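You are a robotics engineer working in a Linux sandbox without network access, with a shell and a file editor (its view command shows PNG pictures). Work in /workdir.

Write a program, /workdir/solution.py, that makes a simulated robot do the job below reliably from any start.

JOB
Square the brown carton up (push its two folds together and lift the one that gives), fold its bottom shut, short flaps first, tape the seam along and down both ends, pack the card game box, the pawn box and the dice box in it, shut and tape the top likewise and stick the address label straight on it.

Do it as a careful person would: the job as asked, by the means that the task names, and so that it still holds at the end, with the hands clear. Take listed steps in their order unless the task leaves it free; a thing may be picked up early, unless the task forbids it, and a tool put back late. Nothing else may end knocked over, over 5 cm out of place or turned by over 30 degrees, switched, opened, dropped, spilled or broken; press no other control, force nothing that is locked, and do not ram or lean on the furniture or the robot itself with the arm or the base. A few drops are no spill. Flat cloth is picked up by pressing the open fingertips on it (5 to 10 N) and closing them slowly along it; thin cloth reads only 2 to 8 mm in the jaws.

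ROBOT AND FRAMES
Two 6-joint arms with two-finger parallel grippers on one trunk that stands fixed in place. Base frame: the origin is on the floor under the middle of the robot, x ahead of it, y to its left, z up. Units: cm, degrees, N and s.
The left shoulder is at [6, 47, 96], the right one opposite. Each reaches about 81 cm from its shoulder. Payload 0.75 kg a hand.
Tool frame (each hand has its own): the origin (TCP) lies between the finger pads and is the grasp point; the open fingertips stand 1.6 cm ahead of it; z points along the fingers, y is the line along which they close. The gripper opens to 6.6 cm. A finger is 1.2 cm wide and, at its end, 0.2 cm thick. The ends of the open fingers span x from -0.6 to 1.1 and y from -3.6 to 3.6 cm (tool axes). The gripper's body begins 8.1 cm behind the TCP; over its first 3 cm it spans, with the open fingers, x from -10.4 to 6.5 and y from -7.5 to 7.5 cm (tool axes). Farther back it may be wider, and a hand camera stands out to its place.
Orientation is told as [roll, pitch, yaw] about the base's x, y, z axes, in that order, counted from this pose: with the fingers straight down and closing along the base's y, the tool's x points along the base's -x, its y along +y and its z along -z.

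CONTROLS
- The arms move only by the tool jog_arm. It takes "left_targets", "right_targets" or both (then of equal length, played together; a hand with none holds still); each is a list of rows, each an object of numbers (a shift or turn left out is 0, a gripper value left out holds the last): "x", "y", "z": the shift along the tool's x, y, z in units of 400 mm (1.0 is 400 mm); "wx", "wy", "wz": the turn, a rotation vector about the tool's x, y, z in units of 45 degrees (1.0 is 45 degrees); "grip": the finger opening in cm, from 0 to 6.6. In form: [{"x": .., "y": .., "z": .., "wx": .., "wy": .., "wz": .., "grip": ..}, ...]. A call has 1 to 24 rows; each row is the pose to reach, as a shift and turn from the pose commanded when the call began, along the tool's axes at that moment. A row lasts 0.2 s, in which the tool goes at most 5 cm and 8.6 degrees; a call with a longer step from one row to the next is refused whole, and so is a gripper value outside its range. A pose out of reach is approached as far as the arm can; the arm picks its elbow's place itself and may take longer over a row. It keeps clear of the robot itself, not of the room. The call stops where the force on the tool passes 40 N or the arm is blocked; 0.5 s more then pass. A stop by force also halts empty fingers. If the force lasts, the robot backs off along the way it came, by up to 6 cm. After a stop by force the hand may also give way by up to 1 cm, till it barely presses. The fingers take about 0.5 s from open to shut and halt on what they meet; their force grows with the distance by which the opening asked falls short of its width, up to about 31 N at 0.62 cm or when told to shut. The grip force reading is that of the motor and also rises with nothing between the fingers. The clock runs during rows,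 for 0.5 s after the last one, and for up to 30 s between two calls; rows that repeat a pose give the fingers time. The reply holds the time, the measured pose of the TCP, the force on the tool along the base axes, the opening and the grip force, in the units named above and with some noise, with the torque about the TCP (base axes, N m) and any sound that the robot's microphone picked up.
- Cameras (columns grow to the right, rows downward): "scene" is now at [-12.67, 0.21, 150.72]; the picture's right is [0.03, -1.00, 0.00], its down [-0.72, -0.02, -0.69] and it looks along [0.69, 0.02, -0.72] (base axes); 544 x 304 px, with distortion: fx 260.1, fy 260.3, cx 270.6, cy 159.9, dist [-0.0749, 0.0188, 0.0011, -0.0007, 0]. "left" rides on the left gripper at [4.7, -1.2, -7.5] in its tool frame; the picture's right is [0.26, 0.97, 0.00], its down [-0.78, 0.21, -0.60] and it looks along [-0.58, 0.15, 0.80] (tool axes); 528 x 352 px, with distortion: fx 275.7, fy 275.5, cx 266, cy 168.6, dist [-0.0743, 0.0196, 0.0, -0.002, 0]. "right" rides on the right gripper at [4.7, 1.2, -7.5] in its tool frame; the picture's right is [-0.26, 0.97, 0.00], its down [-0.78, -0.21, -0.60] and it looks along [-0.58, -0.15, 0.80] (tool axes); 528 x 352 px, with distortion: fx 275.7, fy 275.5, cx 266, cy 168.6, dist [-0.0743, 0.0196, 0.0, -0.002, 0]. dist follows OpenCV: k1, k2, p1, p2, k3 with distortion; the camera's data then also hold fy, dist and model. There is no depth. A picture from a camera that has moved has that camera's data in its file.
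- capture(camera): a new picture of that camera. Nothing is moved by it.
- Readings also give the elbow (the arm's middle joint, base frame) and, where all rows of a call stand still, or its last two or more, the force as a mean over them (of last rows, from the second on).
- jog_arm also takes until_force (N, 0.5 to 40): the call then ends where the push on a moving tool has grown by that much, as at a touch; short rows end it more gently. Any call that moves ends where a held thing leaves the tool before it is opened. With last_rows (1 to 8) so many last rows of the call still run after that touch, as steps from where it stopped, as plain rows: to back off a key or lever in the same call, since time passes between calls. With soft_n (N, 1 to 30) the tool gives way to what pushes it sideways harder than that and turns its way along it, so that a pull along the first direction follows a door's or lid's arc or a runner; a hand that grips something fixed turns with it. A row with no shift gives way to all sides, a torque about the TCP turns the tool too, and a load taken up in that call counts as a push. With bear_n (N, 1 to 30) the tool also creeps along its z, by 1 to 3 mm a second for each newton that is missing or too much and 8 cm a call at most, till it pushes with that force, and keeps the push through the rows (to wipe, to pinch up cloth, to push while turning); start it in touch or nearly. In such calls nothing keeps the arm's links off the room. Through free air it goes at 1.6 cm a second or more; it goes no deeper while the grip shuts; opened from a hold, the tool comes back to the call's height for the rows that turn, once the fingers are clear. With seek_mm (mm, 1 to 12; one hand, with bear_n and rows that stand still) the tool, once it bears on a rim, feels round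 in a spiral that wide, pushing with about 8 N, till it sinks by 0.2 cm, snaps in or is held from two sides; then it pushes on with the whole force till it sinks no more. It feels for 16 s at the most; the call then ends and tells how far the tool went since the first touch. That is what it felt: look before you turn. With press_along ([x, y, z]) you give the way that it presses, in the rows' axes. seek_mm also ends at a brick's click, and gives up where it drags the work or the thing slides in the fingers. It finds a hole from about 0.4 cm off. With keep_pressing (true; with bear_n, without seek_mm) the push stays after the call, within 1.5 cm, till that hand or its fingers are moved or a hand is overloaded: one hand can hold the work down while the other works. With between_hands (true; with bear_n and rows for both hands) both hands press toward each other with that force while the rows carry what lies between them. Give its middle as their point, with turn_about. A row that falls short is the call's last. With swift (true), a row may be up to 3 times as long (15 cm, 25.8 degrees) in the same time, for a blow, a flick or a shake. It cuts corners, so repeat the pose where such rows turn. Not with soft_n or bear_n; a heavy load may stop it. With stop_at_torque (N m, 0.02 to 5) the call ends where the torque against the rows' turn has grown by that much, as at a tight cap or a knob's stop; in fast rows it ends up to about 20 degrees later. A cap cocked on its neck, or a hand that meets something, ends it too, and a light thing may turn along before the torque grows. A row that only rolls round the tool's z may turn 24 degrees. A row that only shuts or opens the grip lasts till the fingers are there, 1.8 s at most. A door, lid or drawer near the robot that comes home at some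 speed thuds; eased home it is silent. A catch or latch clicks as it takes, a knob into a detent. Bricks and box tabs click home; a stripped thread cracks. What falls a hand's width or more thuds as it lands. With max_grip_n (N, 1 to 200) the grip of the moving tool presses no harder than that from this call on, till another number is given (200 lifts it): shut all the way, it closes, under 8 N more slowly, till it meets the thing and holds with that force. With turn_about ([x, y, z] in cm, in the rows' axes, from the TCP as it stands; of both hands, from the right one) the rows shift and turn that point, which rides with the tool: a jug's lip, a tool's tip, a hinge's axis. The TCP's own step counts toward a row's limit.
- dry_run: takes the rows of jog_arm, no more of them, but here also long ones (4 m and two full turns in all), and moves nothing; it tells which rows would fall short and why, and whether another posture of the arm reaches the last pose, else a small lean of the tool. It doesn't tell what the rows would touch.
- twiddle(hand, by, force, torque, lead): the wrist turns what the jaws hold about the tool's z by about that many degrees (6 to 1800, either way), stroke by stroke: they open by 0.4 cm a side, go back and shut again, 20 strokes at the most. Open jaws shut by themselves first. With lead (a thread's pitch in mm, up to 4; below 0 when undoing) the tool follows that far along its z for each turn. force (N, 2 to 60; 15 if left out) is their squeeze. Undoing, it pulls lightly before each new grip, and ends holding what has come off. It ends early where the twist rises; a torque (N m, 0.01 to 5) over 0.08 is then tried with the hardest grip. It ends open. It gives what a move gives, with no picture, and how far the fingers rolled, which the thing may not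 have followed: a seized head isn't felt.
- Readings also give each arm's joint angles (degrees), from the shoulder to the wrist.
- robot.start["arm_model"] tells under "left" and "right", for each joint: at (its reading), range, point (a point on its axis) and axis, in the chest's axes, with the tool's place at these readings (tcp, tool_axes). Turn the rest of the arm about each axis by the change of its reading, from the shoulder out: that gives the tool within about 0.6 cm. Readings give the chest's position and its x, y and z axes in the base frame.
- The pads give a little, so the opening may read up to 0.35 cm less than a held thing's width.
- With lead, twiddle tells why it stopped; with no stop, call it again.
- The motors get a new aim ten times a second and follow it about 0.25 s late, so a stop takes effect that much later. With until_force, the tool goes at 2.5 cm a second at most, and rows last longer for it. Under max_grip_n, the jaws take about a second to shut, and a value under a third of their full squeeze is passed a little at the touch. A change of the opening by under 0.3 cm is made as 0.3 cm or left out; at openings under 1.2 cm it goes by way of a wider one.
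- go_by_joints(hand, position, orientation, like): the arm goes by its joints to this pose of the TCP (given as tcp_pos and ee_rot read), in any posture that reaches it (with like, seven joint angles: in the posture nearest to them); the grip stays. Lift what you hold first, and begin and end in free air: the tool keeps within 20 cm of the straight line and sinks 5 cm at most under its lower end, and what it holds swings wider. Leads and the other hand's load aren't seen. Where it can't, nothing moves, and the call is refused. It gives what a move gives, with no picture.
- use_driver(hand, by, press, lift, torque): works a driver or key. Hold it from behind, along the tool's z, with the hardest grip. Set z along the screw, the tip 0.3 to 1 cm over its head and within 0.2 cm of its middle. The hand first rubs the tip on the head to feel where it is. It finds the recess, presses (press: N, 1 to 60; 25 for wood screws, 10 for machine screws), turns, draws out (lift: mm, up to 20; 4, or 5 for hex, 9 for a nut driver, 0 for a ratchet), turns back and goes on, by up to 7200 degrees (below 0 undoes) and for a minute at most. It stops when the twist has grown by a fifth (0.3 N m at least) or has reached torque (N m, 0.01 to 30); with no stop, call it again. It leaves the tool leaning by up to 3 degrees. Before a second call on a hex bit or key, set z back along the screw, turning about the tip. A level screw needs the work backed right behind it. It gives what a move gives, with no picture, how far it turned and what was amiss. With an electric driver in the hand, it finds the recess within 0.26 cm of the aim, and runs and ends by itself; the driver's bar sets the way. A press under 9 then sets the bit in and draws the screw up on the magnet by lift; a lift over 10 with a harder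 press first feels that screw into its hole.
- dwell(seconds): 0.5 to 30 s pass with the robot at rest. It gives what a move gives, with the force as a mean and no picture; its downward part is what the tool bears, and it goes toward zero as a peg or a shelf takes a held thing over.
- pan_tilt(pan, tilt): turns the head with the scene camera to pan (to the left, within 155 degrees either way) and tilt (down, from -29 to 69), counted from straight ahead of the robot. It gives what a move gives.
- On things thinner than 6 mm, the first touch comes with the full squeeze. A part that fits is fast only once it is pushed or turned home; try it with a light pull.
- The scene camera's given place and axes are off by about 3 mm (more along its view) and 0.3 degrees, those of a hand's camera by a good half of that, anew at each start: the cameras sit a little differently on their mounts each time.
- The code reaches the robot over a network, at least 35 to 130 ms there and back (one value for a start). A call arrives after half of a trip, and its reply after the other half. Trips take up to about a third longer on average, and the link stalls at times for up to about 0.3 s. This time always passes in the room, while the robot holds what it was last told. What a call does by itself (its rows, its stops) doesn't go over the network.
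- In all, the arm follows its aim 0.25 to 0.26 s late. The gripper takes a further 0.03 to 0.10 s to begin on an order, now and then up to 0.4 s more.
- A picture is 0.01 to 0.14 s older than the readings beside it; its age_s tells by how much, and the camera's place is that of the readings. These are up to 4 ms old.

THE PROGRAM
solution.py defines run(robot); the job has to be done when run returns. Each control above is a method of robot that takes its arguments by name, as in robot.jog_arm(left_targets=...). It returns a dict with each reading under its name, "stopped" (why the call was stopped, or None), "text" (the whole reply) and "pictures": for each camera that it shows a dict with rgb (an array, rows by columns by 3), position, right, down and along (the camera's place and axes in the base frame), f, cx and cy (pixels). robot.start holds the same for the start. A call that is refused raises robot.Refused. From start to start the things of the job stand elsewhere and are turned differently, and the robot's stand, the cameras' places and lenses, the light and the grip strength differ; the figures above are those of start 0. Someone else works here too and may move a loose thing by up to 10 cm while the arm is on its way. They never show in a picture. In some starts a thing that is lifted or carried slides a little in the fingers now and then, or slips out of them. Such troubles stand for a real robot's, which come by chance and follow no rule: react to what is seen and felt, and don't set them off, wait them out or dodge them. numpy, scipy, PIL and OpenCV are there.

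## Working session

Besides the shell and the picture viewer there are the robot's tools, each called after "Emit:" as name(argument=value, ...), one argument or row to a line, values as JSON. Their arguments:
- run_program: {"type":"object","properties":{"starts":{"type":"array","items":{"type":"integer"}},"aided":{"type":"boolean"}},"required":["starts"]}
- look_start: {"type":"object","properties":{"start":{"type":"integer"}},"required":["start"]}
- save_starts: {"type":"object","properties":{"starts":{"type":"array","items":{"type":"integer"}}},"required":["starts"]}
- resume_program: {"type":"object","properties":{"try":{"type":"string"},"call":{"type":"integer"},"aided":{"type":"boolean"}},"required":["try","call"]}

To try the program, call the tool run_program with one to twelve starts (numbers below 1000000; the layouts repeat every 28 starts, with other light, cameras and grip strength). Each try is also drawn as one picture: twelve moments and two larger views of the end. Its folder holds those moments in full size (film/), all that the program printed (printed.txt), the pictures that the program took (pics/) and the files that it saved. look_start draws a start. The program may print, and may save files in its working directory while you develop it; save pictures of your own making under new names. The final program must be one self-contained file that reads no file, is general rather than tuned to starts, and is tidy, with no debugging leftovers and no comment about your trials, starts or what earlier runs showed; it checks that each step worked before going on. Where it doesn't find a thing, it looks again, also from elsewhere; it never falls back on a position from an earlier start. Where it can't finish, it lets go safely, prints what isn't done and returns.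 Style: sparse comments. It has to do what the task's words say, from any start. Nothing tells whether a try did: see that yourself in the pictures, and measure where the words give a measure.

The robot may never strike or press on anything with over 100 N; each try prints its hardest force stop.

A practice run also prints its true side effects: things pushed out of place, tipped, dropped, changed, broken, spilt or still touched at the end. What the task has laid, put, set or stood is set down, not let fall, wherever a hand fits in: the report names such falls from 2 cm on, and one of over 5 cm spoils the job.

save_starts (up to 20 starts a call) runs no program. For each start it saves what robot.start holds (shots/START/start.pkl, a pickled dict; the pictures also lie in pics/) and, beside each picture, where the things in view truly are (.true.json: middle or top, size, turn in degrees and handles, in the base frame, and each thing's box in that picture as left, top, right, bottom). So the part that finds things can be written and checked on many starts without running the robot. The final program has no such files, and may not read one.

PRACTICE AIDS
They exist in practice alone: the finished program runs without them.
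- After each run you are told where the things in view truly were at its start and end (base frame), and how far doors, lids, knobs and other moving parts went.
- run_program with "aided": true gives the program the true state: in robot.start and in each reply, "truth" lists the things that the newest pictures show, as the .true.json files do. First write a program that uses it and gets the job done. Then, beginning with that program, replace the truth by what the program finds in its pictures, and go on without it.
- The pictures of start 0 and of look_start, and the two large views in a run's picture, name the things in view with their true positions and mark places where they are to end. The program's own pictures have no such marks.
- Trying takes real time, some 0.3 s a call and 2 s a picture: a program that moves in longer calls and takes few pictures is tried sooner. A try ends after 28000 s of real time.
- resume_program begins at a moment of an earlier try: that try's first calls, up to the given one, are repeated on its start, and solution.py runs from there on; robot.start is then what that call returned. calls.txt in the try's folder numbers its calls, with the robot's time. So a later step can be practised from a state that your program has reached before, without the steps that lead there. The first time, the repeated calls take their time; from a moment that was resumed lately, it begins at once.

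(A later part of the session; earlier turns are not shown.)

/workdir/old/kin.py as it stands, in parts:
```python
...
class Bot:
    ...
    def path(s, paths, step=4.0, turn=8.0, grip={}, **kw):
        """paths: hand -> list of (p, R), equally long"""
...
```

Emit:
run_program(
  starts=[312,313,314,315,316,317,318,319,320,321,322,323],
)

```text
start 312: the program ran to its end; ended at 992 s after 581 calls; force stops 0; side effects: none; picture: runs/117_start312/film.png
truly, at the start (base frame, cm): brown carton middle [42.6, 0.4, 76.1], turned -86.0 degrees; card game box middle [26.3, 18.7, 77.0], turned 16.0 degrees; brown carton inside top [38.2, 0.1, 84.2], turned -86.0 degrees; pawn box middle [42.5, 17.9, 77.4], turned -83.0 degrees; dice box middle [30.6, 28.6, 76.9], turned 96.0 degrees; address label middle [51.8, 28.5, 83.4], turned -86.0 degrees; label feeder middle [54.4, 28.7, 79.6], turned -86.0 degrees; brown carton front bottom flap middle [33.5, -0.2, 76.1], turned to 0.0 degrees (shut 90.0, open 0.0); brown carton left bottom flap middle [33.7, 2.8, 76.7], turned to 0.0 degrees (shut 90.0, open 0.0); brown carton back bottom flap middle [34.5, -16.2, 77.0], turned to 0.0 degrees (shut 90.0, open 0.0); brown carton left wall middle [42.4, 3.4, 76.7], turned to 2.0 degrees (shut 90.0, open 0.0); brown carton back wall middle [43.6, -15.6, 77.0], turned to 178.0 degrees (shut 90.0, open 0.0); packing board middle [45.1, -7.5, 75.4], turned -86.0 degrees; brown carton left top flap middle [51.1, 3.9, 76.7], turned to 0.0 degrees (shut 90.0, open 0.0); brown carton front top flap middle [51.7, 1.0, 76.1], turned to 0.0 degrees (shut 90.0, open 0.0); brown carton back top flap middle [52.8, -15.0, 77.0], turned to 0.0 degrees (shut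 90.0, open 0.0)
truly, at the end (base frame, cm): brown carton middle [38.0, -19.8, 81.1], turned 146.0 degrees; address label middle [44.9, -9.9, 86.4], turned -123.0 degrees; blue tape gun middle [47.7, -39.0, 78.8], turned 17.0 degrees
truly, parts that move: brown carton front bottom flap turns from 90 (shut) to 0 (open) degrees: 0 at the start, 0 to 90.4 on the way, 90.1 at the end; brown carton left bottom flap turns from 90 (shut) to 0 (open) degrees: 0 at the start, 0 to 158.4 on the way, 89.8 at the end; brown carton back bottom flap turns from 90 (shut) to 0 (open) degrees: 0 at the start, -2.6 to 90.5 on the way, 90.1 at the end; brown carton left wall turns from 90 (shut) to 0 (open) degrees: 2 at the start, 2 to 135 on the way, 92.1 at the end; brown carton back wall turns from 90 (shut) to 0 (open) degrees: 178 at the start, 45 to 178 on the way, 87.9 at the end; brown carton left top flap turns from 90 (shut) to 0 (open) degrees: 0 at the start, 0 to 157.5 on the way, 95.6 at the end; brown carton front top flap turns from 90 (shut) to 0 (open) degrees: 0 at the start, -4.5 to 90.5 on the way, 90.3 at the end; brown carton back top flap turns from 90 (shut) to 0 (open) degrees: 0 at the start, -2.4 to 90.4 on the way, 90.4 at the end
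The carton is packed, taped and labelled.

start 313: the program ran to its end; ended at 982 s after 564 calls; force stops 0; side effects: none; picture: runs/117_start313/film.png
truly, at the start (base frame, cm): card game box middle [31.7, 11.2, 77.0], turned -156.0 degrees; brown carton inside top [44.3, -11.5, 84.2], turned -91.0 degrees; pawn box middle [42.0, 9.6, 77.4], turned 151.0 degrees; dice box middle [29.0, 20.7, 76.9], turned -86.0 degrees; address label middle [52.6, 13.1, 83.4], turned -88.0 degrees; brown carton left bottom flap middle [40.0, -8.4, 76.7], turned to 0.0 degrees (shut 90.0, open 0.0); brown carton front bottom flap middle [39.6, -11.4, 76.1], turned to 0.0 degrees (shut 90.0, open 0.0); brown carton left wall middle [48.8, -8.5, 76.7], turned to 2.0 degrees (shut 90.0, open 0.0); brown carton back bottom flap middle [39.4, -27.4, 77.0], turned to 0.0 degrees (shut 90.0, open 0.0); packing board middle [44.8, -22.7, 75.4], turned -88.0 degrees; brown carton back wall middle [48.5, -27.5, 77.0], turned to 178.0 degrees (shut 90.0, open 0.0); brown carton left top flap middle [57.5, -8.6, 76.7], turned to 0.0 degrees (shut 90.0, open 0.0); brown carton front top flap middle [57.9, -11.7, 76.1], turned to 0.0 degrees (shut 90.0, open 0.0); label feeder middle [55.2, 13.2, 79.6], turned -88.0 degrees; brown carton back top flap middle [57.6, -27.6, 77.0], turned to 0.0 degrees (shut 90.0, open 0.0)
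truly, at the end (base frame, cm): brown carton middle [37.7, -19.3, 81.1], turned 146.0 degrees; address label middle [44.7, -9.1, 86.4], turned -123.0 degrees; blue tape gun middle [45.9, -54.2, 78.8], turned 12.0 degrees
truly, parts that move: brown carton left bottom flap turns from 90 (shut) to 0 (open) degrees: 0 at the start, 0 to 157.4 on the way, 89.8 at the end; brown carton front bottom flap turns from 90 (shut) to 0 (open) degrees: 0 at the start, 0 to 90.4 on the way, 90.1 at the end; brown carton left wall turns from 90 (shut) to 0 (open) degrees: 2 at the start, 2 to 135 on the way, 92.1 at the end; brown carton back bottom flap turns from 90 (shut) to 0 (open) degrees: 0 at the start, -2.7 to 90.4 on the way, 90.1 at the end; brown carton back wall turns from 90 (shut) to 0 (open) degrees: 178 at the start, 45 to 178 on the way, 87.9 at the end; brown carton left top flap turns from 90 (shut) to 0 (open) degrees: 0 at the start, 0 to 156.7 on the way, 95.1 at the end; brown carton front top flap turns from 90 (shut) to 0 (open) degrees: 0 at the start, -4.3 to 90.4 on the way, 90.3 at the end; brown carton back top flap turns from 90 (shut) to 0 (open) degrees: 0 at the start, -2.3 to 90.4 on the way, 90.4 at the end
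The carton is packed, taped and labelled.

start 314: the program ran to its end; ended at 997 s after 562 calls; force stops 0; side effects: none; picture: runs/117_start314/film.png
truly, at the start (base frame, cm): brown carton middle [44.6, -4.2, 76.1], turned -83.0 degrees; card game box middle [32.9, 15.3, 77.0], turned 49.0 degrees; brown carton inside top [40.2, -4.7, 84.2], turned -83.0 degrees; pawn box middle [43.5, 25.5, 77.4], turned 27.0 degrees; dice box middle [27.5, 28.3, 76.9], turned -156.0 degrees; address label middle [52.3, 24.4, 83.4], turned -83.0 degrees; brown carton left bottom flap middle [35.6, -2.2, 76.7], turned to 0.0 degrees (shut 90.0, open 0.0); brown carton front bottom flap middle [35.6, -5.3, 76.1], turned to 0.0 degrees (shut 90.0, open 0.0); brown carton left wall middle [44.3, -1.2, 76.7], turned to 2.0 degrees (shut 90.0, open 0.0); brown carton back bottom flap middle [37.4, -21.1, 77.0], turned to 0.0 degrees (shut 90.0, open 0.0); packing board middle [47.6, -11.9, 75.4], turned -83.0 degrees; brown carton left top flap middle [53.0, -0.2, 76.7], turned to 0.0 degrees (shut 90.0, open 0.0); brown carton back wall middle [46.5, -20.1, 77.0], turned to 178.0 degrees (shut 90.0, open 0.0); label feeder middle [54.9, 24.7, 79.6], turned -83.0 degrees; brown carton front top flap middle [53.7, -3.1, 76.1], turned to 0.0 degrees (shut 90.0, open 0.0); brown carton back top flap middle [55.6, -19.0, 77.0], turned to 0.0 degrees (shut 90.0, open 0.0)
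truly, at the end (base frame, cm): brown carton middle [36.8, -20.4, 81.1], turned 146.0 degrees; address label middle [43.6, -10.7, 86.4], turned -124.0 degrees; blue tape gun middle [52.0, -42.8, 78.8], turned 20.0 degrees; brown carton front top flap middle [39.0, -17.0, 86.2], turned to 90.3 degrees (shut 90.0, open 0.0)
truly, parts that move: brown carton left bottom flap turns from 90 (shut) to 0 (open) degrees: 0 at the start, 0 to 157.7 on the way, 89.8 at the end; brown carton front bottom flap turns from 90 (shut) to 0 (open) degrees: 0 at the start, 0 to 90.4 on the way, 90 at the end; brown carton left wall turns from 90 (shut) to 0 (open) degrees: 2 at the start, 2 to 135 on the way, 92.1 at the end; brown carton back bottom flap turns from 90 (shut) to 0 (open) degrees: 0 at the start, -2.5 to 90.4 on the way, 90.1 at the end; brown carton left top flap turns from 90 (shut) to 0 (open) degrees: 0 at the start, 0 to 154 on the way, 93.4 at the end; brown carton back wall turns from 90 (shut) to 0 (open) degrees: 178 at the start, 45 to 178 on the way, 87.9 at the end; brown carton front top flap turns from 90 (shut) to 0 (open) degrees: 0 at the start, -3.9 to 90.5 on the way, 90.3 at the end; brown carton back top flap turns from 90 (shut) to 0 (open) degrees: 0 at the start, -1.5 to 90.4 on the way, 90.4 at the end
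The carton is packed, taped and labelled.

start 315: the program ran to its end; ended at 1018 s after 592 calls; force stops 0; side effects: none; picture: runs/117_start315/film.png
truly, at the start (base frame, cm): brown carton middle [45.6, -5.2, 76.1], turned -84.0 degrees; card game box middle [30.2, 16.4, 77.0], turned 118.0 degrees; brown carton inside top [41.1, -5.6, 84.2], turned -84.0 degrees; pawn box middle [55.9, 10.7, 77.4], turned -96.0 degrees; dice box middle [30.1, 27.5, 76.9], turned -127.0 degrees; address label middle [53.9, 23.3, 83.4], turned -84.0 degrees; brown carton left bottom flap middle [36.6, -3.0, 76.7], turned to 0.0 degrees (shut 90.0, open 0.0); brown carton front bottom flap middle [36.5, -6.0, 76.1], turned to 0.0 degrees (shut 90.0, open 0.0); label feeder middle [56.4, 23.5, 79.6], turned -84.0 degrees; brown carton left wall middle [45.3, -2.2, 76.7], turned to 2.0 degrees (shut 90.0, open 0.0); brown carton back bottom flap middle [38.0, -22.0, 77.0], turned to 0.0 degrees (shut 90.0, open 0.0); packing board middle [48.3, -12.9, 75.4], turned -84.0 degrees; brown carton back wall middle [47.1, -21.1, 77.0], turned to 178.0 degrees (shut 90.0, open 0.0); brown carton left top flap middle [54.0, -1.3, 76.7], turned to 0.0 degrees (shut 90.0, open 0.0); brown carton front top flap middle [54.7, -4.3, 76.1], turned to 0.0 degrees (shut 90.0, open 0.0); brown carton back top flap middle [56.2, -20.2, 77.0], turned to 0.0 degrees (shut 90.0, open 0.0)
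truly, at the end (base frame, cm): brown carton middle [37.9, -19.3, 81.1], turned 143.0 degrees; address label middle [45.3, -9.5, 86.4], turned -126.0 degrees; blue tape gun middle [52.6, -43.9, 78.8], turned 17.0 degrees
truly, parts that move: brown carton left bottom flap turns from 90 (shut) to 0 (open) degrees: 0 at the start, 0 to 157.8 on the way, 89.8 at the end; brown carton front bottom flap turns from 90 (shut) to 0 (open) degrees: 0 at the start, 0 to 90.4 on the way, 90.1 at the end; brown carton left wall turns from 90 (shut) to 0 (open) degrees: 2 at the start, 2 to 135 on the way, 92.1 at the end; brown carton back bottom flap turns from 90 (shut) to 0 (open) degrees: 0 at the start, -2.5 to 90.5 on the way, 90.1 at the end; brown carton back wall turns from 90 (shut) to 0 (open) degrees: 178 at the start, 45 to 178 on the way, 87.9 at the end; brown carton left top flap turns from 90 (shut) to 0 (open) degrees: 0 at the start, 0 to 155.3 on the way, 94.2 at the end; brown carton front top flap turns from 90 (shut) to 0 (open) degrees: 0 at the start, -4.2 to 90.4 on the way, 90.3 at the end; brown carton back top flap turns from 90 (shut) to 0 (open) degrees: 0 at the start, -2.4 to 90.4 on the way, 90.4 at the end
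the card game box slipped out of the fingers; trying again
The carton is packed, taped and labelled.

start 316: the program ran to its end; ended at 996 s after 574 calls; force stops 0; side effects: none; picture: runs/117_start316/film.png
truly, at the start (base frame, cm): brown carton middle [47.1, -10.0, 76.1], turned -94.0 degrees; card game box middle [39.5, 8.6, 77.0], turned 160.0 degrees; brown carton inside top [42.7, -9.7, 84.2], turned -94.0 degrees; pawn box middle [45.2, 25.8, 77.4], turned 166.0 degrees; dice box middle [33.2, 22.2, 76.9], turned -98.0 degrees; address label middle [59.9, 16.7, 83.4], turned -94.0 degrees; brown carton left bottom flap middle [38.6, -6.4, 76.7], turned to 0.0 degrees (shut 90.0, open 0.0); brown carton front bottom flap middle [38.0, -9.4, 76.1], turned to 0.0 degrees (shut 90.0, open 0.0); brown carton back bottom flap middle [37.0, -25.4, 77.0], turned to 0.0 degrees (shut 90.0, open 0.0); brown carton left wall middle [47.3, -7.0, 76.7], turned to 2.0 degrees (shut 90.0, open 0.0); label feeder middle [62.5, 16.5, 79.6], turned -94.0 degrees; packing board middle [48.6, -18.1, 75.4], turned -94.0 degrees; brown carton back wall middle [46.1, -26.0, 77.0], turned to 178.0 degrees (shut 90.0, open 0.0); brown carton left top flap middle [56.0, -7.6, 76.7], turned to 0.0 degrees (shut 90.0, open 0.0); brown carton front top flap middle [56.2, -10.6, 76.1], turned to 0.0 degrees (shut 90.0, open 0.0); brown carton back top flap middle [55.2, -26.6, 77.0], turned to 0.0 degrees (shut 90.0, open 0.0)
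truly, at the end (base frame, cm): brown carton middle [37.8, -20.0, 81.1], turned 145.0 degrees; address label middle [44.7, -10.1, 86.4], turned -123.0 degrees; blue tape gun middle [47.4, -49.6, 78.8], turned 6.0 degrees
truly, parts that move: brown carton left bottom flap turns from 90 (shut) to 0 (open) degrees: 0 at the start, 0 to 160.6 on the way, 89.8 at the end; brown carton front bottom flap turns from 90 (shut) to 0 (open) degrees: 0 at the start, 0 to 90.4 on the way, 90.1 at the end; brown carton back bottom flap turns from 90 (shut) to 0 (open) degrees: 0 at the start, -2.4 to 90.4 on the way, 90.1 at the end; brown carton left wall turns from 90 (shut) to 0 (open) degrees: 2 at the start, 2 to 135 on the way, 92.1 at the end; brown carton back wall turns from 90 (shut) to 0 (open) degrees: 178 at the start, 45 to 178 on the way, 87.9 at the end; brown carton left top flap turns from 90 (shut) to 0 (open) degrees: 0 at the start, 0 to 158.6 on the way, 95.8 at the end; brown carton front top flap turns from 90 (shut) to 0 (open) degrees: 0 at the start, -4.5 to 90.5 on the way, 90.3 at the end; brown carton back top flap turns from 90 (shut) to 0 (open) degrees: 0 at the start, -2.4 to 90.4 on the way, 90.4 at the end
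the pawn box has moved; trying again
The carton is packed, taped and labelled.

start 317: the program ran to its end; ended at 1023 s after 574 calls; force stops 0; side effects: none; picture: runs/117_start317/film.png
truly, at the start (base frame, cm): brown carton middle [45.6, -16.4, 76.1], turned -94.0 degrees; card game box middle [34.3, 7.2, 77.0], turned 110.0 degrees; brown carton inside top [41.2, -16.0, 84.2], turned -94.0 degrees; pawn box middle [45.5, 5.0, 77.4], turned 143.0 degrees; dice box middle [39.0, 15.5, 76.9], turned -76.0 degrees; address label middle [58.7, 10.2, 83.4], turned -94.0 degrees; brown carton back wall middle [44.4, -32.3, 77.0], turned to 178.0 degrees (shut 90.0, open 0.0); brown carton back bottom flap middle [35.3, -31.6, 77.0], turned to 0.0 degrees (shut 90.0, open 0.0); brown carton back top flap middle [53.5, -33.0, 77.0], turned to 0.0 degrees (shut 90.0, open 0.0); packing board middle [47.0, -24.5, 75.4], turned -94.0 degrees; brown carton left wall middle [45.9, -13.4, 76.7], turned to 2.0 degrees (shut 90.0, open 0.0); brown carton front bottom flap middle [36.5, -15.7, 76.1], turned to 0.0 degrees (shut 90.0, open 0.0); brown carton front top flap middle [54.7, -17.1, 76.1], turned to 0.0 degrees (shut 90.0, open 0.0); brown carton left bottom flap middle [37.1, -12.7, 76.7], turned to 0.0 degrees (shut 90.0, open 0.0); brown carton left top flap middle [54.6, -14.0, 76.7], turned to 0.0 degrees (shut 90.0, open 0.0); blue tape gun middle [44.0, -56.0, 78.8], turned 6.0 degrees
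truly, at the end (base frame, cm): brown carton middle [37.3, -20.1, 81.2], turned 147.0 degrees; address label middle [43.9, -10.0, 86.4], turned -122.0 degrees; blue tape gun middle [45.2, -56.4, 78.8], turned 5.0 degrees; brown carton front top flap middle [39.5, -16.6, 86.2], turned to 90.3 degrees (shut 90.0, open 0.0)
truly, parts that move: brown carton back wall turns from 90 (shut) to 0 (open) degrees: 178 at the start, 45 to 178 on the way, 87.9 at the end; brown carton back bottom flap turns from 90 (shut) to 0 (open) degrees: 0 at the start, -2.8 to 90.5 on the way, 90.1 at the end; brown carton back top flap turns from 90 (shut) to 0 (open) degrees: 0 at the start, -1.3 to 90.5 on the way, 90.4 at the end; brown carton left wall turns from 90 (shut) to 0 (open) degrees: 2 at the start, 2 to 135 on the way, 92.1 at the end; brown carton front bottom flap turns from 90 (shut) to 0 (open) degrees: 0 at the start, -3 to 90.5 on the way, 90.1 at the end; brown carton front top flap turns from 90 (shut) to 0 (open) degrees: 0 at the start, -4.3 to 90.5 on the way, 90.3 at the end; brown carton left bottom flap turns from 90 (shut) to 0 (open) degrees: 0 at the start, 0 to 160.8 on the way, 89.8 at the end; brown carton left top flap turns from 90 (shut) to 0 (open) degrees: 0 at the start, 0 to 158.5 on the way, 96.2 at the end
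the dice box has moved; trying again
The carton is packed, taped and labelled.

start 318: the program ran to its end; ended at 960 s after 553 calls; force stops 0; side effects: none; picture: runs/117_start318/film.png
truly, at the start (base frame, cm): brown carton middle [46.4, -7.9, 76.1], turned -79.0 degrees; card game box middle [32.8, 7.2, 77.0], turned -76.0 degrees; brown carton inside top [42.0, -8.8, 84.2], turned -79.0 degrees; pawn box middle [47.2, 8.3, 77.4], turned -99.0 degrees; dice box middle [30.6, 15.5, 76.9], turned 88.0 degrees; address label middle [52.0, 21.1, 83.4], turned -79.0 degrees; label feeder middle [54.5, 21.6, 79.6], turned -79.0 degrees; brown carton left bottom flap middle [37.3, -6.7, 76.7], turned to 0.0 degrees (shut 90.0, open 0.0); brown carton front bottom flap middle [37.5, -9.7, 76.1], turned to 0.0 degrees (shut 90.0, open 0.0); brown carton left wall middle [45.9, -5.0, 76.7], turned to 2.0 degrees (shut 90.0, open 0.0); brown carton back bottom flap middle [40.5, -25.4, 77.0], turned to 0.0 degrees (shut 90.0, open 0.0); brown carton left top flap middle [54.4, -3.3, 76.7], turned to 0.0 degrees (shut 90.0, open 0.0); packing board middle [49.9, -15.4, 75.4], turned -79.0 degrees; brown carton back wall middle [49.5, -23.6, 77.0], turned to 178.0 degrees (shut 90.0, open 0.0); brown carton front top flap middle [55.4, -6.2, 76.1], turned to 0.0 degrees (shut 90.0, open 0.0); mug middle [76.6, 28.3, 79.8], turned 100.0 degrees
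truly, at the end (base frame, cm): brown carton middle [38.0, -19.6, 81.1], turned 144.0 degrees; address label middle [45.2, -9.6, 86.4], turned -125.0 degrees
truly, parts that move: brown carton left bottom flap turns from 90 (shut) to 0 (open) degrees: 0 at the start, 0 to 159.7 on the way, 89.8 at the end; brown carton front bottom flap turns from 90 (shut) to 0 (open) degrees: 0 at the start, 0 to 90.4 on the way, 90.1 at the end; brown carton left wall turns from 90 (shut) to 0 (open) degrees: 2 at the start, 2 to 135 on the way, 92.1 at the end; brown carton back bottom flap turns from 90 (shut) to 0 (open) degrees: 0 at the start, -2.2 to 90.5 on the way, 90.1 at the end; brown carton left top flap turns from 90 (shut) to 0 (open) degrees: 0 at the start, 0 to 156 on the way, 94.7 at the end; brown carton back wall turns from 90 (shut) to 0 (open) degrees: 178 at the start, 45 to 178 on the way, 87.9 at the end; brown carton front top flap turns from 90 (shut) to 0 (open) degrees: 0 at the start, -4.5 to 90.5 on the way, 90.3 at the end; brown carton back top flap turns from 90 (shut) to 0 (open) degrees: 0 at the start, -2.3 to 90.4 on the way, 90.4 at the end
The carton is packed, taped and labelled.

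start 319: the program ran to its end; ended at 959 s after 551 calls; force stops 0; side effects: none; picture: runs/117_start319/film.png
truly, at the start (base frame, cm): brown carton middle [43.6, -15.0, 76.1], turned -96.0 degrees; card game box middle [35.1, 3.6, 77.0], turned -93.0 degrees; brown carton inside top [39.2, -14.5, 84.2], turned -96.0 degrees; pawn box middle [48.6, -0.7, 77.4], turned 92.0 degrees; dice box middle [33.7, 21.3, 76.9], turned -85.0 degrees; address label middle [57.6, 11.1, 83.4], turned -96.0 degrees; brown carton back wall middle [41.8, -30.9, 77.0], turned to 178.0 degrees (shut 90.0, open 0.0); brown carton back bottom flap middle [32.7, -29.8, 77.0], turned to 0.0 degrees (shut 90.0, open 0.0); packing board middle [44.7, -23.1, 75.4], turned -96.0 degrees; brown carton back top flap middle [50.9, -31.9, 77.0], turned to 0.0 degrees (shut 90.0, open 0.0); brown carton left wall middle [43.9, -12.0, 76.7], turned to 2.0 degrees (shut 90.0, open 0.0); brown carton front bottom flap middle [34.5, -13.9, 76.1], turned to 0.0 degrees (shut 90.0, open 0.0); brown carton left bottom flap middle [35.3, -11.0, 76.7], turned to 0.0 degrees (shut 90.0, open 0.0); brown carton front top flap middle [52.7, -16.0, 76.1], turned to 0.0 degrees (shut 90.0, open 0.0); brown carton left top flap middle [52.6, -13.0, 76.7], turned to 0.0 degrees (shut 90.0, open 0.0); label feeder middle [60.2, 10.8, 79.6], turned -96.0 degrees
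truly, at the end (base frame, cm): brown carton middle [38.1, -20.0, 81.1], turned 146.0 degrees; address label middle [45.2, -10.2, 86.4], turned -123.0 degrees; blue tape gun middle [41.4, -54.3, 78.8], turned 4.0 degrees
truly, parts that move: brown carton back wall turns from 90 (shut) to 0 (open) degrees: 178 at the start, 45 to 178 on the way, 87.9 at the end; brown carton back bottom flap turns from 90 (shut) to 0 (open) degrees: 0 at the start, -2.6 to 90.5 on the way, 90.1 at the end; brown carton back top flap turns from 90 (shut) to 0 (open) degrees: 0 at the start, -2 to 90.4 on the way, 90.3 at the end; brown carton left wall turns from 90 (shut) to 0 (open) degrees: 2 at the start, 2 to 135 on the way, 92.1 at the end; brown carton front bottom flap turns from 90 (shut) to 0 (open) degrees: 0 at the start, 0 to 90.4 on the way, 90.1 at the end; brown carton left bottom flap turns from 90 (shut) to 0 (open) degrees: 0 at the start, 0 to 159.8 on the way, 89.8 at the end; brown carton front top flap turns from 90 (shut) to 0 (open) degrees: 0 at the start, -4.9 to 90.4 on the way, 90.3 at the end; brown carton left top flap turns from 90 (shut) to 0 (open) degrees: 0 at the start, 0 to 155 on the way, 94.1 at the end
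The carton is packed, taped and labelled.

start 320: the program ran to its end; ended at 1142 s after 639 calls; force stops 0; side effects: none; picture: runs/117_start320/film.png
truly, at the start (base frame, cm): brown carton middle [49.2, -1.8, 76.1], turned -100.0 degrees; card game box middle [39.0, 18.5, 77.0], turned 134.0 degrees; brown carton inside top [44.8, -1.1, 84.2], turned -100.0 degrees; pawn box middle [62.6, 11.6, 77.4], turned 72.0 degrees; dice box middle [42.9, 33.7, 76.9], turned 110.0 degrees; address label middle [64.7, 23.4, 83.4], turned -100.0 degrees; brown carton back bottom flap middle [37.4, -16.0, 77.0], turned to 0.0 degrees (shut 90.0, open 0.0); brown carton front bottom flap middle [40.2, -0.3, 76.1], turned to 0.0 degrees (shut 90.0, open 0.0); brown carton left bottom flap middle [41.1, 2.6, 76.7], turned to 0.0 degrees (shut 90.0, open 0.0); brown carton back wall middle [46.4, -17.6, 77.0], turned to 178.0 degrees (shut 90.0, open 0.0); brown carton left wall middle [49.7, 1.1, 76.7], turned to 2.0 degrees (shut 90.0, open 0.0); packing board middle [49.8, -10.0, 75.4], turned -100.0 degrees; brown carton back top flap middle [55.4, -19.1, 77.0], turned to 0.0 degrees (shut 90.0, open 0.0); brown carton front top flap middle [58.2, -3.4, 76.1], turned to 0.0 degrees (shut 90.0, open 0.0); brown carton left top flap middle [58.3, -0.4, 76.7], turned to 0.0 degrees (shut 90.0, open 0.0); label feeder middle [67.3, 22.9, 79.6], turned -100.0 degrees
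truly, at the end (base frame, cm): brown carton middle [39.0, -19.4, 81.2], turned 147.0 degrees; address label middle [45.8, -9.4, 86.4], turned -122.0 degrees; blue tape gun middle [44.4, -41.3, 78.8], turned 0.0 degrees
truly, parts that move: brown carton back bottom flap turns from 90 (shut) to 0 (open) degrees: 0 at the start, -2.3 to 90.5 on the way, 90.1 at the end; brown carton front bottom flap turns from 90 (shut) to 0 (open) degrees: 0 at the start, 0 to 90.5 on the way, 90 at the end; brown carton left bottom flap turns from 90 (shut) to 0 (open) degrees: 0 at the start, 0 to 160.7 on the way, 89.8 at the end; brown carton back wall turns from 90 (shut) to 0 (open) degrees: 178 at the start, 45 to 178 on the way, 87.9 at the end; brown carton left wall turns from 90 (shut) to 0 (open) degrees: 2 at the start, 2 to 135 on the way, 92.1 at the end; brown carton back top flap turns from 90 (shut) to 0 (open) degrees: 0 at the start, -2.2 to 90.4 on the way, 90.4 at the end; brown carton front top flap turns from 90 (shut) to 0 (open) degrees: 0 at the start, -4.8 to 90.4 on the way, 90.3 at the end; brown carton left top flap turns from 90 (shut) to 0 (open) degrees: 0 at the start, 0 to 155.4 on the way, 94.3 at the end
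the fingers missed the card game box; trying again
the pawn box has moved; trying again
The carton is packed, taped and labelled.

start 321: the program ran to its end; ended at 994 s after 573 calls; force stops 0; side effects: none; picture: runs/117_start321/film.png
truly, at the start (base frame, cm): brown carton middle [47.4, -6.3, 76.1], turned -101.0 degrees; card game box middle [38.4, 14.0, 77.0], turned -151.0 degrees; brown carton inside top [43.1, -5.4, 84.2], turned -101.0 degrees; pawn box middle [51.8, 14.3, 77.4], turned -88.0 degrees; dice box middle [43.5, 24.8, 76.9], turned 152.0 degrees; address label middle [63.3, 18.8, 83.4], turned -101.0 degrees; brown carton left bottom flap middle [39.4, -1.7, 76.7], turned to 0.0 degrees (shut 90.0, open 0.0); brown carton back bottom flap middle [35.5, -20.3, 77.0], turned to 0.0 degrees (shut 90.0, open 0.0); brown carton front bottom flap middle [38.5, -4.6, 76.1], turned to 0.0 degrees (shut 90.0, open 0.0); brown carton left wall middle [48.0, -3.3, 76.7], turned to 2.0 degrees (shut 90.0, open 0.0); brown carton back wall middle [44.5, -22.0, 77.0], turned to 178.0 degrees (shut 90.0, open 0.0); packing board middle [47.9, -14.5, 75.4], turned -101.0 degrees; brown carton left top flap middle [56.6, -4.9, 76.7], turned to 0.0 degrees (shut 90.0, open 0.0); brown carton back top flap middle [53.5, -23.6, 77.0], turned to 0.0 degrees (shut 90.0, open 0.0); brown carton front top flap middle [56.4, -7.9, 76.1], turned to 0.0 degrees (shut 90.0, open 0.0); label feeder middle [65.9, 18.3, 79.6], turned -101.0 degrees
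truly, at the end (base frame, cm): brown carton middle [38.5, -20.1, 81.1], turned 146.0 degrees; address label middle [45.6, -10.3, 86.4], turned -123.0 degrees; blue tape gun middle [42.7, -45.0, 78.8], turned 7.0 degrees; brown carton front top flap middle [40.8, -16.8, 86.2], turned to 90.4 degrees (shut 90.0, open 0.0)
truly, parts that move: brown carton left bottom flap turns from 90 (shut) to 0 (open) degrees: 0 at the start, 0 to 157.9 on the way, 89.8 at the end; brown carton back bottom flap turns from 90 (shut) to 0 (open) degrees: 0 at the start, -2.6 to 90.5 on the way, 90.1 at the end; brown carton front bottom flap turns from 90 (shut) to 0 (open) degrees: 0 at the start, 0 to 90.4 on the way, 90.1 at the end; brown carton left wall turns from 90 (shut) to 0 (open) degrees: 2 at the start, 2 to 135 on the way, 92.1 at the end; brown carton back wall turns from 90 (shut) to 0 (open) degrees: 178 at the start, 45 to 178 on the way, 87.9 at the end; brown carton left top flap turns from 90 (shut) to 0 (open) degrees: 0 at the start, 0 to 157 on the way, 95.3 at the end; brown carton back top flap turns from 90 (shut) to 0 (open) degrees: 0 at the start, -1.6 to 90.4 on the way, 90.4 at the end; brown carton front top flap turns from 90 (shut) to 0 (open) degrees: 0 at the start, -4.9 to 90.5 on the way, 90.4 at the end
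The carton is packed, taped and labelled.

start 322: the program ran to its end; ended at 953 s after 549 calls; force stops 0; side effects: none; picture: runs/117_start322/film.png
truly, at the start (base frame, cm): card game box middle [38.0, 4.1, 77.0], turned -23.0 degrees; brown carton inside top [42.5, -14.4, 84.2], turned -97.0 degrees; pawn box middle [54.1, 0.4, 77.4], turned 136.0 degrees; dice box middle [32.2, 16.8, 76.9], turned 32.0 degrees; address label middle [58.3, 11.8, 83.4], turned -97.0 degrees; brown carton left bottom flap middle [38.6, -10.9, 76.7], turned to 0.0 degrees (shut 90.0, open 0.0); brown carton front bottom flap middle [37.8, -13.8, 76.1], turned to 0.0 degrees (shut 90.0, open 0.0); brown carton back bottom flap middle [35.9, -29.7, 77.0], turned to 0.0 degrees (shut 90.0, open 0.0); brown carton left wall middle [47.2, -11.9, 76.7], turned to 2.0 degrees (shut 90.0, open 0.0); packing board middle [45.1, -22.4, 75.4], turned -97.0 degrees; brown carton back wall middle [45.0, -30.8, 77.0], turned to 178.0 degrees (shut 90.0, open 0.0); brown carton left top flap middle [55.9, -13.0, 76.7], turned to 0.0 degrees (shut 90.0, open 0.0); label feeder middle [60.8, 11.5, 79.6], turned -97.0 degrees; brown carton front top flap middle [56.0, -16.0, 76.1], turned to 0.0 degrees (shut 90.0, open 0.0)
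truly, at the end (base frame, cm): brown carton middle [38.1, -19.5, 81.1], turned 144.0 degrees; address label middle [45.4, -9.9, 86.4], turned -125.0 degrees; blue tape gun middle [41.7, -53.9, 78.8], turned 4.0 degrees; brown carton front top flap middle [40.4, -16.2, 86.2], turned to 90.3 degrees (shut 90.0, open 0.0)
truly, parts that move: brown carton left bottom flap turns from 90 (shut) to 0 (open) degrees: 0 at the start, 0 to 158.3 on the way, 89.7 at the end; brown carton front bottom flap turns from 90 (shut) to 0 (open) degrees: 0 at the start, 0 to 90.4 on the way, 90 at the end; brown carton back bottom flap turns from 90 (shut) to 0 (open) degrees: 0 at the start, -2.3 to 90.5 on the way, 90 at the end; brown carton left wall turns from 90 (shut) to 0 (open) degrees: 2 at the start, 2 to 135 on the way, 92.1 at the end; brown carton back wall turns from 90 (shut) to 0 (open) degrees: 178 at the start, 45 to 178 on the way, 87.9 at the end; brown carton left top flap turns from 90 (shut) to 0 (open) degrees: 0 at the start, 0 to 158.9 on the way, 96.5 at the end; brown carton front top flap turns from 90 (shut) to 0 (open) degrees: 0 at the start, -4.7 to 90.5 on the way, 90.3 at the end; brown carton back top flap turns from 90 (shut) to 0 (open) degrees: 0 at the start, -2.4 to 90.5 on the way, 90.4 at the end
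The carton is packed, taped and labelled.

start 323: the program ran to its end; ended at 1022 s after 564 calls; force stops 0; side effects: none; picture: runs/117_start323/film.png
truly, at the start (base frame, cm): brown carton middle [44.2, -1.5, 76.1], turned -80.0 degrees; card game box middle [30.9, 13.9, 77.0], turned -77.0 degrees; brown carton inside top [39.8, -2.3, 84.2], turned -80.0 degrees; pawn box middle [39.7, 26.7, 77.4], turned -65.0 degrees; dice box middle [28.3, 30.5, 76.9], turned 56.0 degrees; address label middle [50.4, 27.4, 83.4], turned -80.0 degrees; brown carton left bottom flap middle [35.1, -0.1, 76.7], turned to 0.0 degrees (shut 90.0, open 0.0); brown carton front bottom flap middle [35.2, -3.1, 76.1], turned to 0.0 degrees (shut 90.0, open 0.0); brown carton back bottom flap middle [37.9, -18.9, 77.0], turned to 0.0 degrees (shut 90.0, open 0.0); brown carton left wall middle [43.7, 1.4, 76.7], turned to 2.0 degrees (shut 90.0, open 0.0); brown carton back wall middle [46.9, -17.3, 77.0], turned to 178.0 degrees (shut 90.0, open 0.0); packing board middle [47.5, -9.1, 75.4], turned -80.0 degrees; label feeder middle [52.9, 27.9, 79.6], turned -80.0 degrees; brown carton left top flap middle [52.3, 2.9, 76.7], turned to 0.0 degrees (shut 90.0, open 0.0); brown carton front top flap middle [53.2, 0.0, 76.1], turned to 0.0 degrees (shut 90.0, open 0.0); brown carton back top flap middle [55.9, -15.8, 77.0], turned to 0.0 degrees (shut 90.0, open 0.0)
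truly, at the end (base frame, cm): brown carton middle [38.5, -20.6, 81.1], turned 147.0 degrees; address label middle [45.3, -10.6, 86.4], turned -121.0 degrees; brown carton front top flap middle [40.7, -17.2, 86.2], turned to 90.3 degrees (shut 90.0, open 0.0); blue tape gun middle [53.2, -40.5, 78.8], turned 21.0 degrees
truly, parts that move: brown carton left bottom flap turns from 90 (shut) to 0 (open) degrees: 0 at the start, 0 to 158.2 on the way, 89.8 at the end; brown carton front bottom flap turns from 90 (shut) to 0 (open) degrees: 0 at the start, 0 to 90.5 on the way, 90 at the end; brown carton back bottom flap turns from 90 (shut) to 0 (open) degrees: 0 at the start, -2.5 to 90.4 on the way, 90.1 at the end; brown carton left wall turns from 90 (shut) to 0 (open) degrees: 2 at the start, 2 to 135 on the way, 92.1 at the end; brown carton back wall turns from 90 (shut) to 0 (open) degrees: 178 at the start, 45 to 178 on the way, 87.9 at the end; brown carton left top flap turns from 90 (shut) to 0 (open) degrees: 0 at the start, 0 to 156.7 on the way, 95.2 at the end; brown carton front top flap turns from 90 (shut) to 0 (open) degrees: 0 at the start, -4.6 to 90.5 on the way, 90.3 at the end; brown carton back top flap turns from 90 (shut) to 0 (open) degrees: 0 at the start, -1.5 to 90.4 on the way, 90.4 at the end
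The carton is packed, taped and labelled.
```

```bash
cd /workdir; diff -r src old/src_117 && cmp solution.py runs/117_start312/solution.py && echo same; ls runs/117_start312/film runs/117_start312/pics | tail -12; ls runs/117_start312/pics | wc -l
```

```text
same
546_left.json
546_left.png
553_scene.json
553_scene.png
554_scene.json
554_scene.png
571_scene.json
571_scene.png
614_scene.json
614_scene.png
615_scene.json
615_scene.png
188
```

View /workdir/runs/117_start315/film.png

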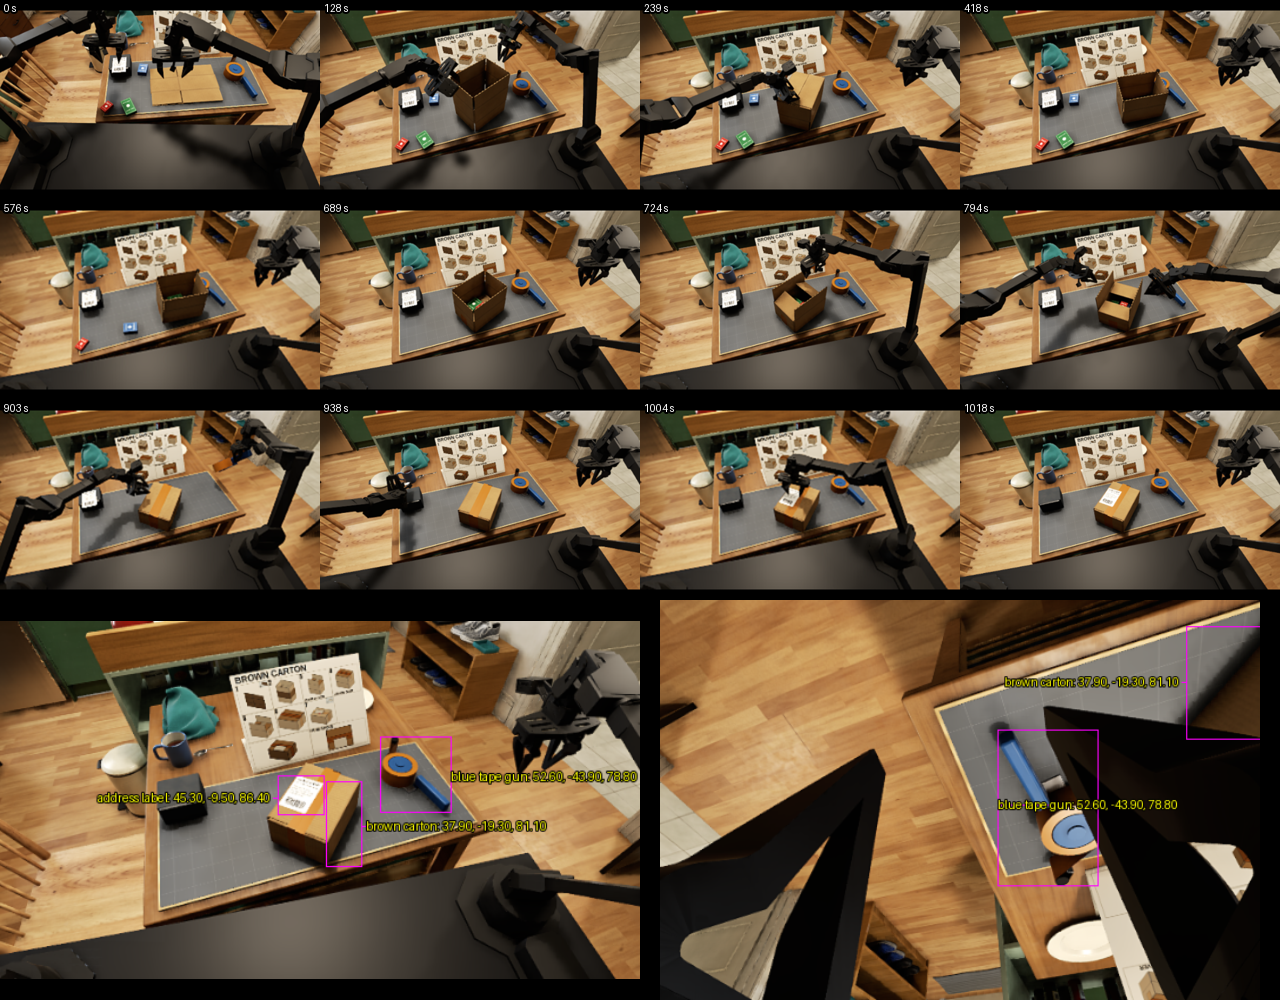

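```bash
cd /workdir && ls runs/117_start312/pics/*.png | xargs -n1 basename | sed 's/.png//; s/_scene/s/; s/_right/R/; s/_left/L/' | tr '\n' ' '; echo; cat src/45_tape.py
```

```text
000L 000R 000s 007s 009R 010L 014R 015L 017R 019L 023s 024s 028s 052s 053s 055s 066s 070s 075s 084s 086s 095s 098s 107s 109s 118s 122s 127s 131s 136s 137s 139R 143R 153R 208s 209s 221s 239s 241s 249s 250s 252L 256L 278R 283R 292s 302R 304s 306s 315s 316s 318L 323L 335R 340R 348s 358R 360s 361s 363L 367L 378R 384R 392s 401R 403s 405s 413s 416s 421s 429s 431s 439s 441s 448s 450s 458s 462s 467s 471s 476s 477s 479R 482R 490R 541s 542s 543s 546L 553s 554s 571s 614s 615s 


# The gun's frame: the origin in the roller, x from the handle to the roller, y toward the roll.
GUN_TILT, GUN_PIVOT = 45, vec(-19.3, 3.35, 0)
GUN_OUTLINE = np.array([(x, y, z) for x, y in ((1, -1), (0, 3), (-7, 10), (-14, 10), (-12, 0.5)) for z in (-2.9, 2.7)]
                       + [(-29.5, 3.35, 0)])
WALL_ROLL, TOP_ROLL = 12.6, 1.5


def gun_grip(tilt):
    """The tool in the gun's frame once the gun has swung by this angle in the fingers."""
    return tip((-18.7, 3.35, -1.7), turn(180 * Z) @ DOWN).turned(-tilt * Y, vec(-18.7, 0, -1.3))


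GUN_GRIP = gun_grip(GUN_TILT + 2)


def tipped(gun, angle):
    """The tool's pose when it has raised the lying gun about its nose by this angle."""
    return gun.turned(gun.R @ Y * angle, gun @ vec(1.0, -0.5, -2.9)) @ gun_grip(angle)


def gun_at(x, z, slope, y=0.0):
    """The gun in the frame on the carton's top, whose x runs along the seam away from the robot."""
    axes = np.column_stack([vec(cosd(slope), 0, -sind(slope)), vec(sind(slope), 0, cosd(slope)), -Y])
    return Pose((x, y, z), axes)


class Strip:
    """Lays tape with the held gun; the rip of the roll tells that it sticks."""

    def __init__(self, body, top):
        self.body, self.arm, self.top = body, body.right, top
        self.skew = self.slide = self.aside = self.lean = 0.0
        self.forces = {'far': 4.8, 'top': 4.8, 'near': 5.4}

    def held(self, skew):
        return GUN_GRIP.turned(-Z * skew, GUN_PIVOT).shifted(-X * self.slide)

    def roller(self, skew=None):
        return (self.top.inv() @ self.arm.pose @ self.held(self.skew if skew is None else skew).inv()).p

    def go(self, x, z, slope, push=np.zeros(3), speed=4):
        self.arm.contact = self.held(self.skew).inv().p
        pose = self.top @ gun_at(x, z, slope, self.aside + self.lean) @ self.held(self.skew)
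        self.body.move(self.arm, pose, speed=speed, push={self.arm: self.top.R @ push})
        TR(self, push) #dev

    @staticmethod
    def place(face, along):
        """Where the roller stands on this face, the gun's slope there, and the face's normal."""
        if face == 'top':
            return along, TOP_ROLL, 73 + 0.7 * along, Z
        return (WALL_ROLL, along, 95, X) if face == 'far' else (-WALL_ROLL, along, 24, -X)

    def hover(self, face, along, gap, speed=4):
        x, z, slope, normal = self.place(face, along)
        self.skew = self.lean = 0.0
        self.go(x + gap * normal[0], z + gap * normal[2], slope, speed=speed)

    def press(self, face, along, force):
        """Rolls there under this force, and learns from the touch how the gun has given way in the fingers."""
        x, z, slope, normal = self.place(face, along)
        self.go(x, z, slope, -force * normal)
        if face == 'far':
            self.skew = min(np.arange(-3, 16, 0.25), key=lambda skew: abs(self.roller(skew)[0] - x))
        else:
            self.slide = np.clip(self.slide + (self.roller() - (x, 0, z)) @ normal, -2, 2)
        self.lean = np.clip(self.lean + 0.6 * (self.aside - self.roller()[1]), -0.6, 0.6)

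    def land(self, face, along):
        self.hover(face, along, 0.6)
        self.body.settle(self.arm)
        self.press(face, along, 3)
        self.press(face, along, self.forces[face])

    def roll(self, face, behind, along):
        """Rolls on to this place and tells whether tape has come, if need be under more force."""
        if behind != along:
            if face == 'top':
                self.body.heard('rip')
            self.press(face, along, self.forces[face])
        if self.body.heard('rip'):
            return True
        for force in np.arange(self.forces[face] + 0.8, 6.5, 0.8):
            self.press(face, along, force)
            if self.body.heard('rip'):
                self.forces[face] = force
                return True
        return False

    def stick(self, face, behind, along):
        """Lays the tape up to this place; where none comes, the roller is off the seam and tries to either side."""
        middle, first = self.aside, behind == along
        for shift in (0, -0.9, 0.9, -1.9, 1.9):
            if shift:
                self.hover(face, along, 1.0)
                self.aside = middle + shift
                self.hover(face, behind, 1.0)
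                self.land(face, behind)
            if self.roll(face, behind, along):
                self.aside += 0.4 * first * np.sign(shift)
                return
        raise Failed('the tape has not stuck all along')

    def run(self, face, stations, halfway=None):
        self.body.heard('rip')
        self.land(face, stations[0])
        for k, along in enumerate(stations):
            self.stick(face, stations[max(k - 1, 0)], along)
            if k == 2 and halfway:
                halfway()
        P(face, f'f{self.forces[face]:.1f} sk{self.skew:.0f} sl{self.slide:.1f} y{self.aside:.1f}', *ROLL); ROLL.clear() #dev
        self.hover(face, stations[-1], 1.2)

    def leave(self):
        """Takes the gun from wherever it is to the carton's right."""
        gun = self.top.inv() @ self.arm.goal @ GUN_GRIP.inv()
        out = gun.shifted(X * np.sign(gun.p[0]) * 2 * (gun.p[2] < 1 and abs(gun.p[0]) > 11))
        up = out.shifted(Z * max(0, 4 - gun.p[2]))
        aside = gun_at(0.7 * gun.p[0], 6, 75, -22)
        self.body.move(self.arm, *(self.top @ pose @ GUN_GRIP for pose in (out, up, aside)), speed=12)
```

```bash
cd /workdir && cat > ends <<'E'
#!/usr/bin/env python3
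# ends RUN: taped bottom, packed carton, taped top and end of each start -> tmp/m.png
import sys,glob,os,cv2,numpy as np
tiles=[]
for d in sorted(glob.glob(f'/workdir/runs/{sys.argv[1]}_*')):
    ps=sorted(glob.glob(d+'/pics/*.png'),key=lambda p:int(os.path.basename(p).split('_')[0])); n=[int(os.path.basename(p).split('_')[0]) for p in ps]
    taped=[k for k in range(1,len(ps)) if n[k]-n[k-1]>35 and 'right' in os.path.basename(ps[k-1])]
    pick=[ps[taped[0]],ps[taped[-1]],ps[-1]] if taped else [ps[-1]]*3
    row=np.hstack([cv2.resize(cv2.imread(p)[105:225,218:328],None,fx=1.6,fy=1.6,interpolation=cv2.INTER_CUBIC) for p in pick])
    row=(255*(row/255.)**0.8).astype(np.uint8)
    cv2.putText(row,d.split('start')[1],(3,14),0,0.5,(0,255,255),1); tiles.append(np.pad(row,((0,4),(0,8),(0,0))))
while len(tiles)%3: tiles.append(0*tiles[0])
cv2.imwrite('/workdir/tmp/m.png',np.vstack([np.hstack(tiles[k:k+3]) for k in range(0,len(tiles),3)]))
E
chmod +x ends; ./ends 117
```

```text
(no output)
```

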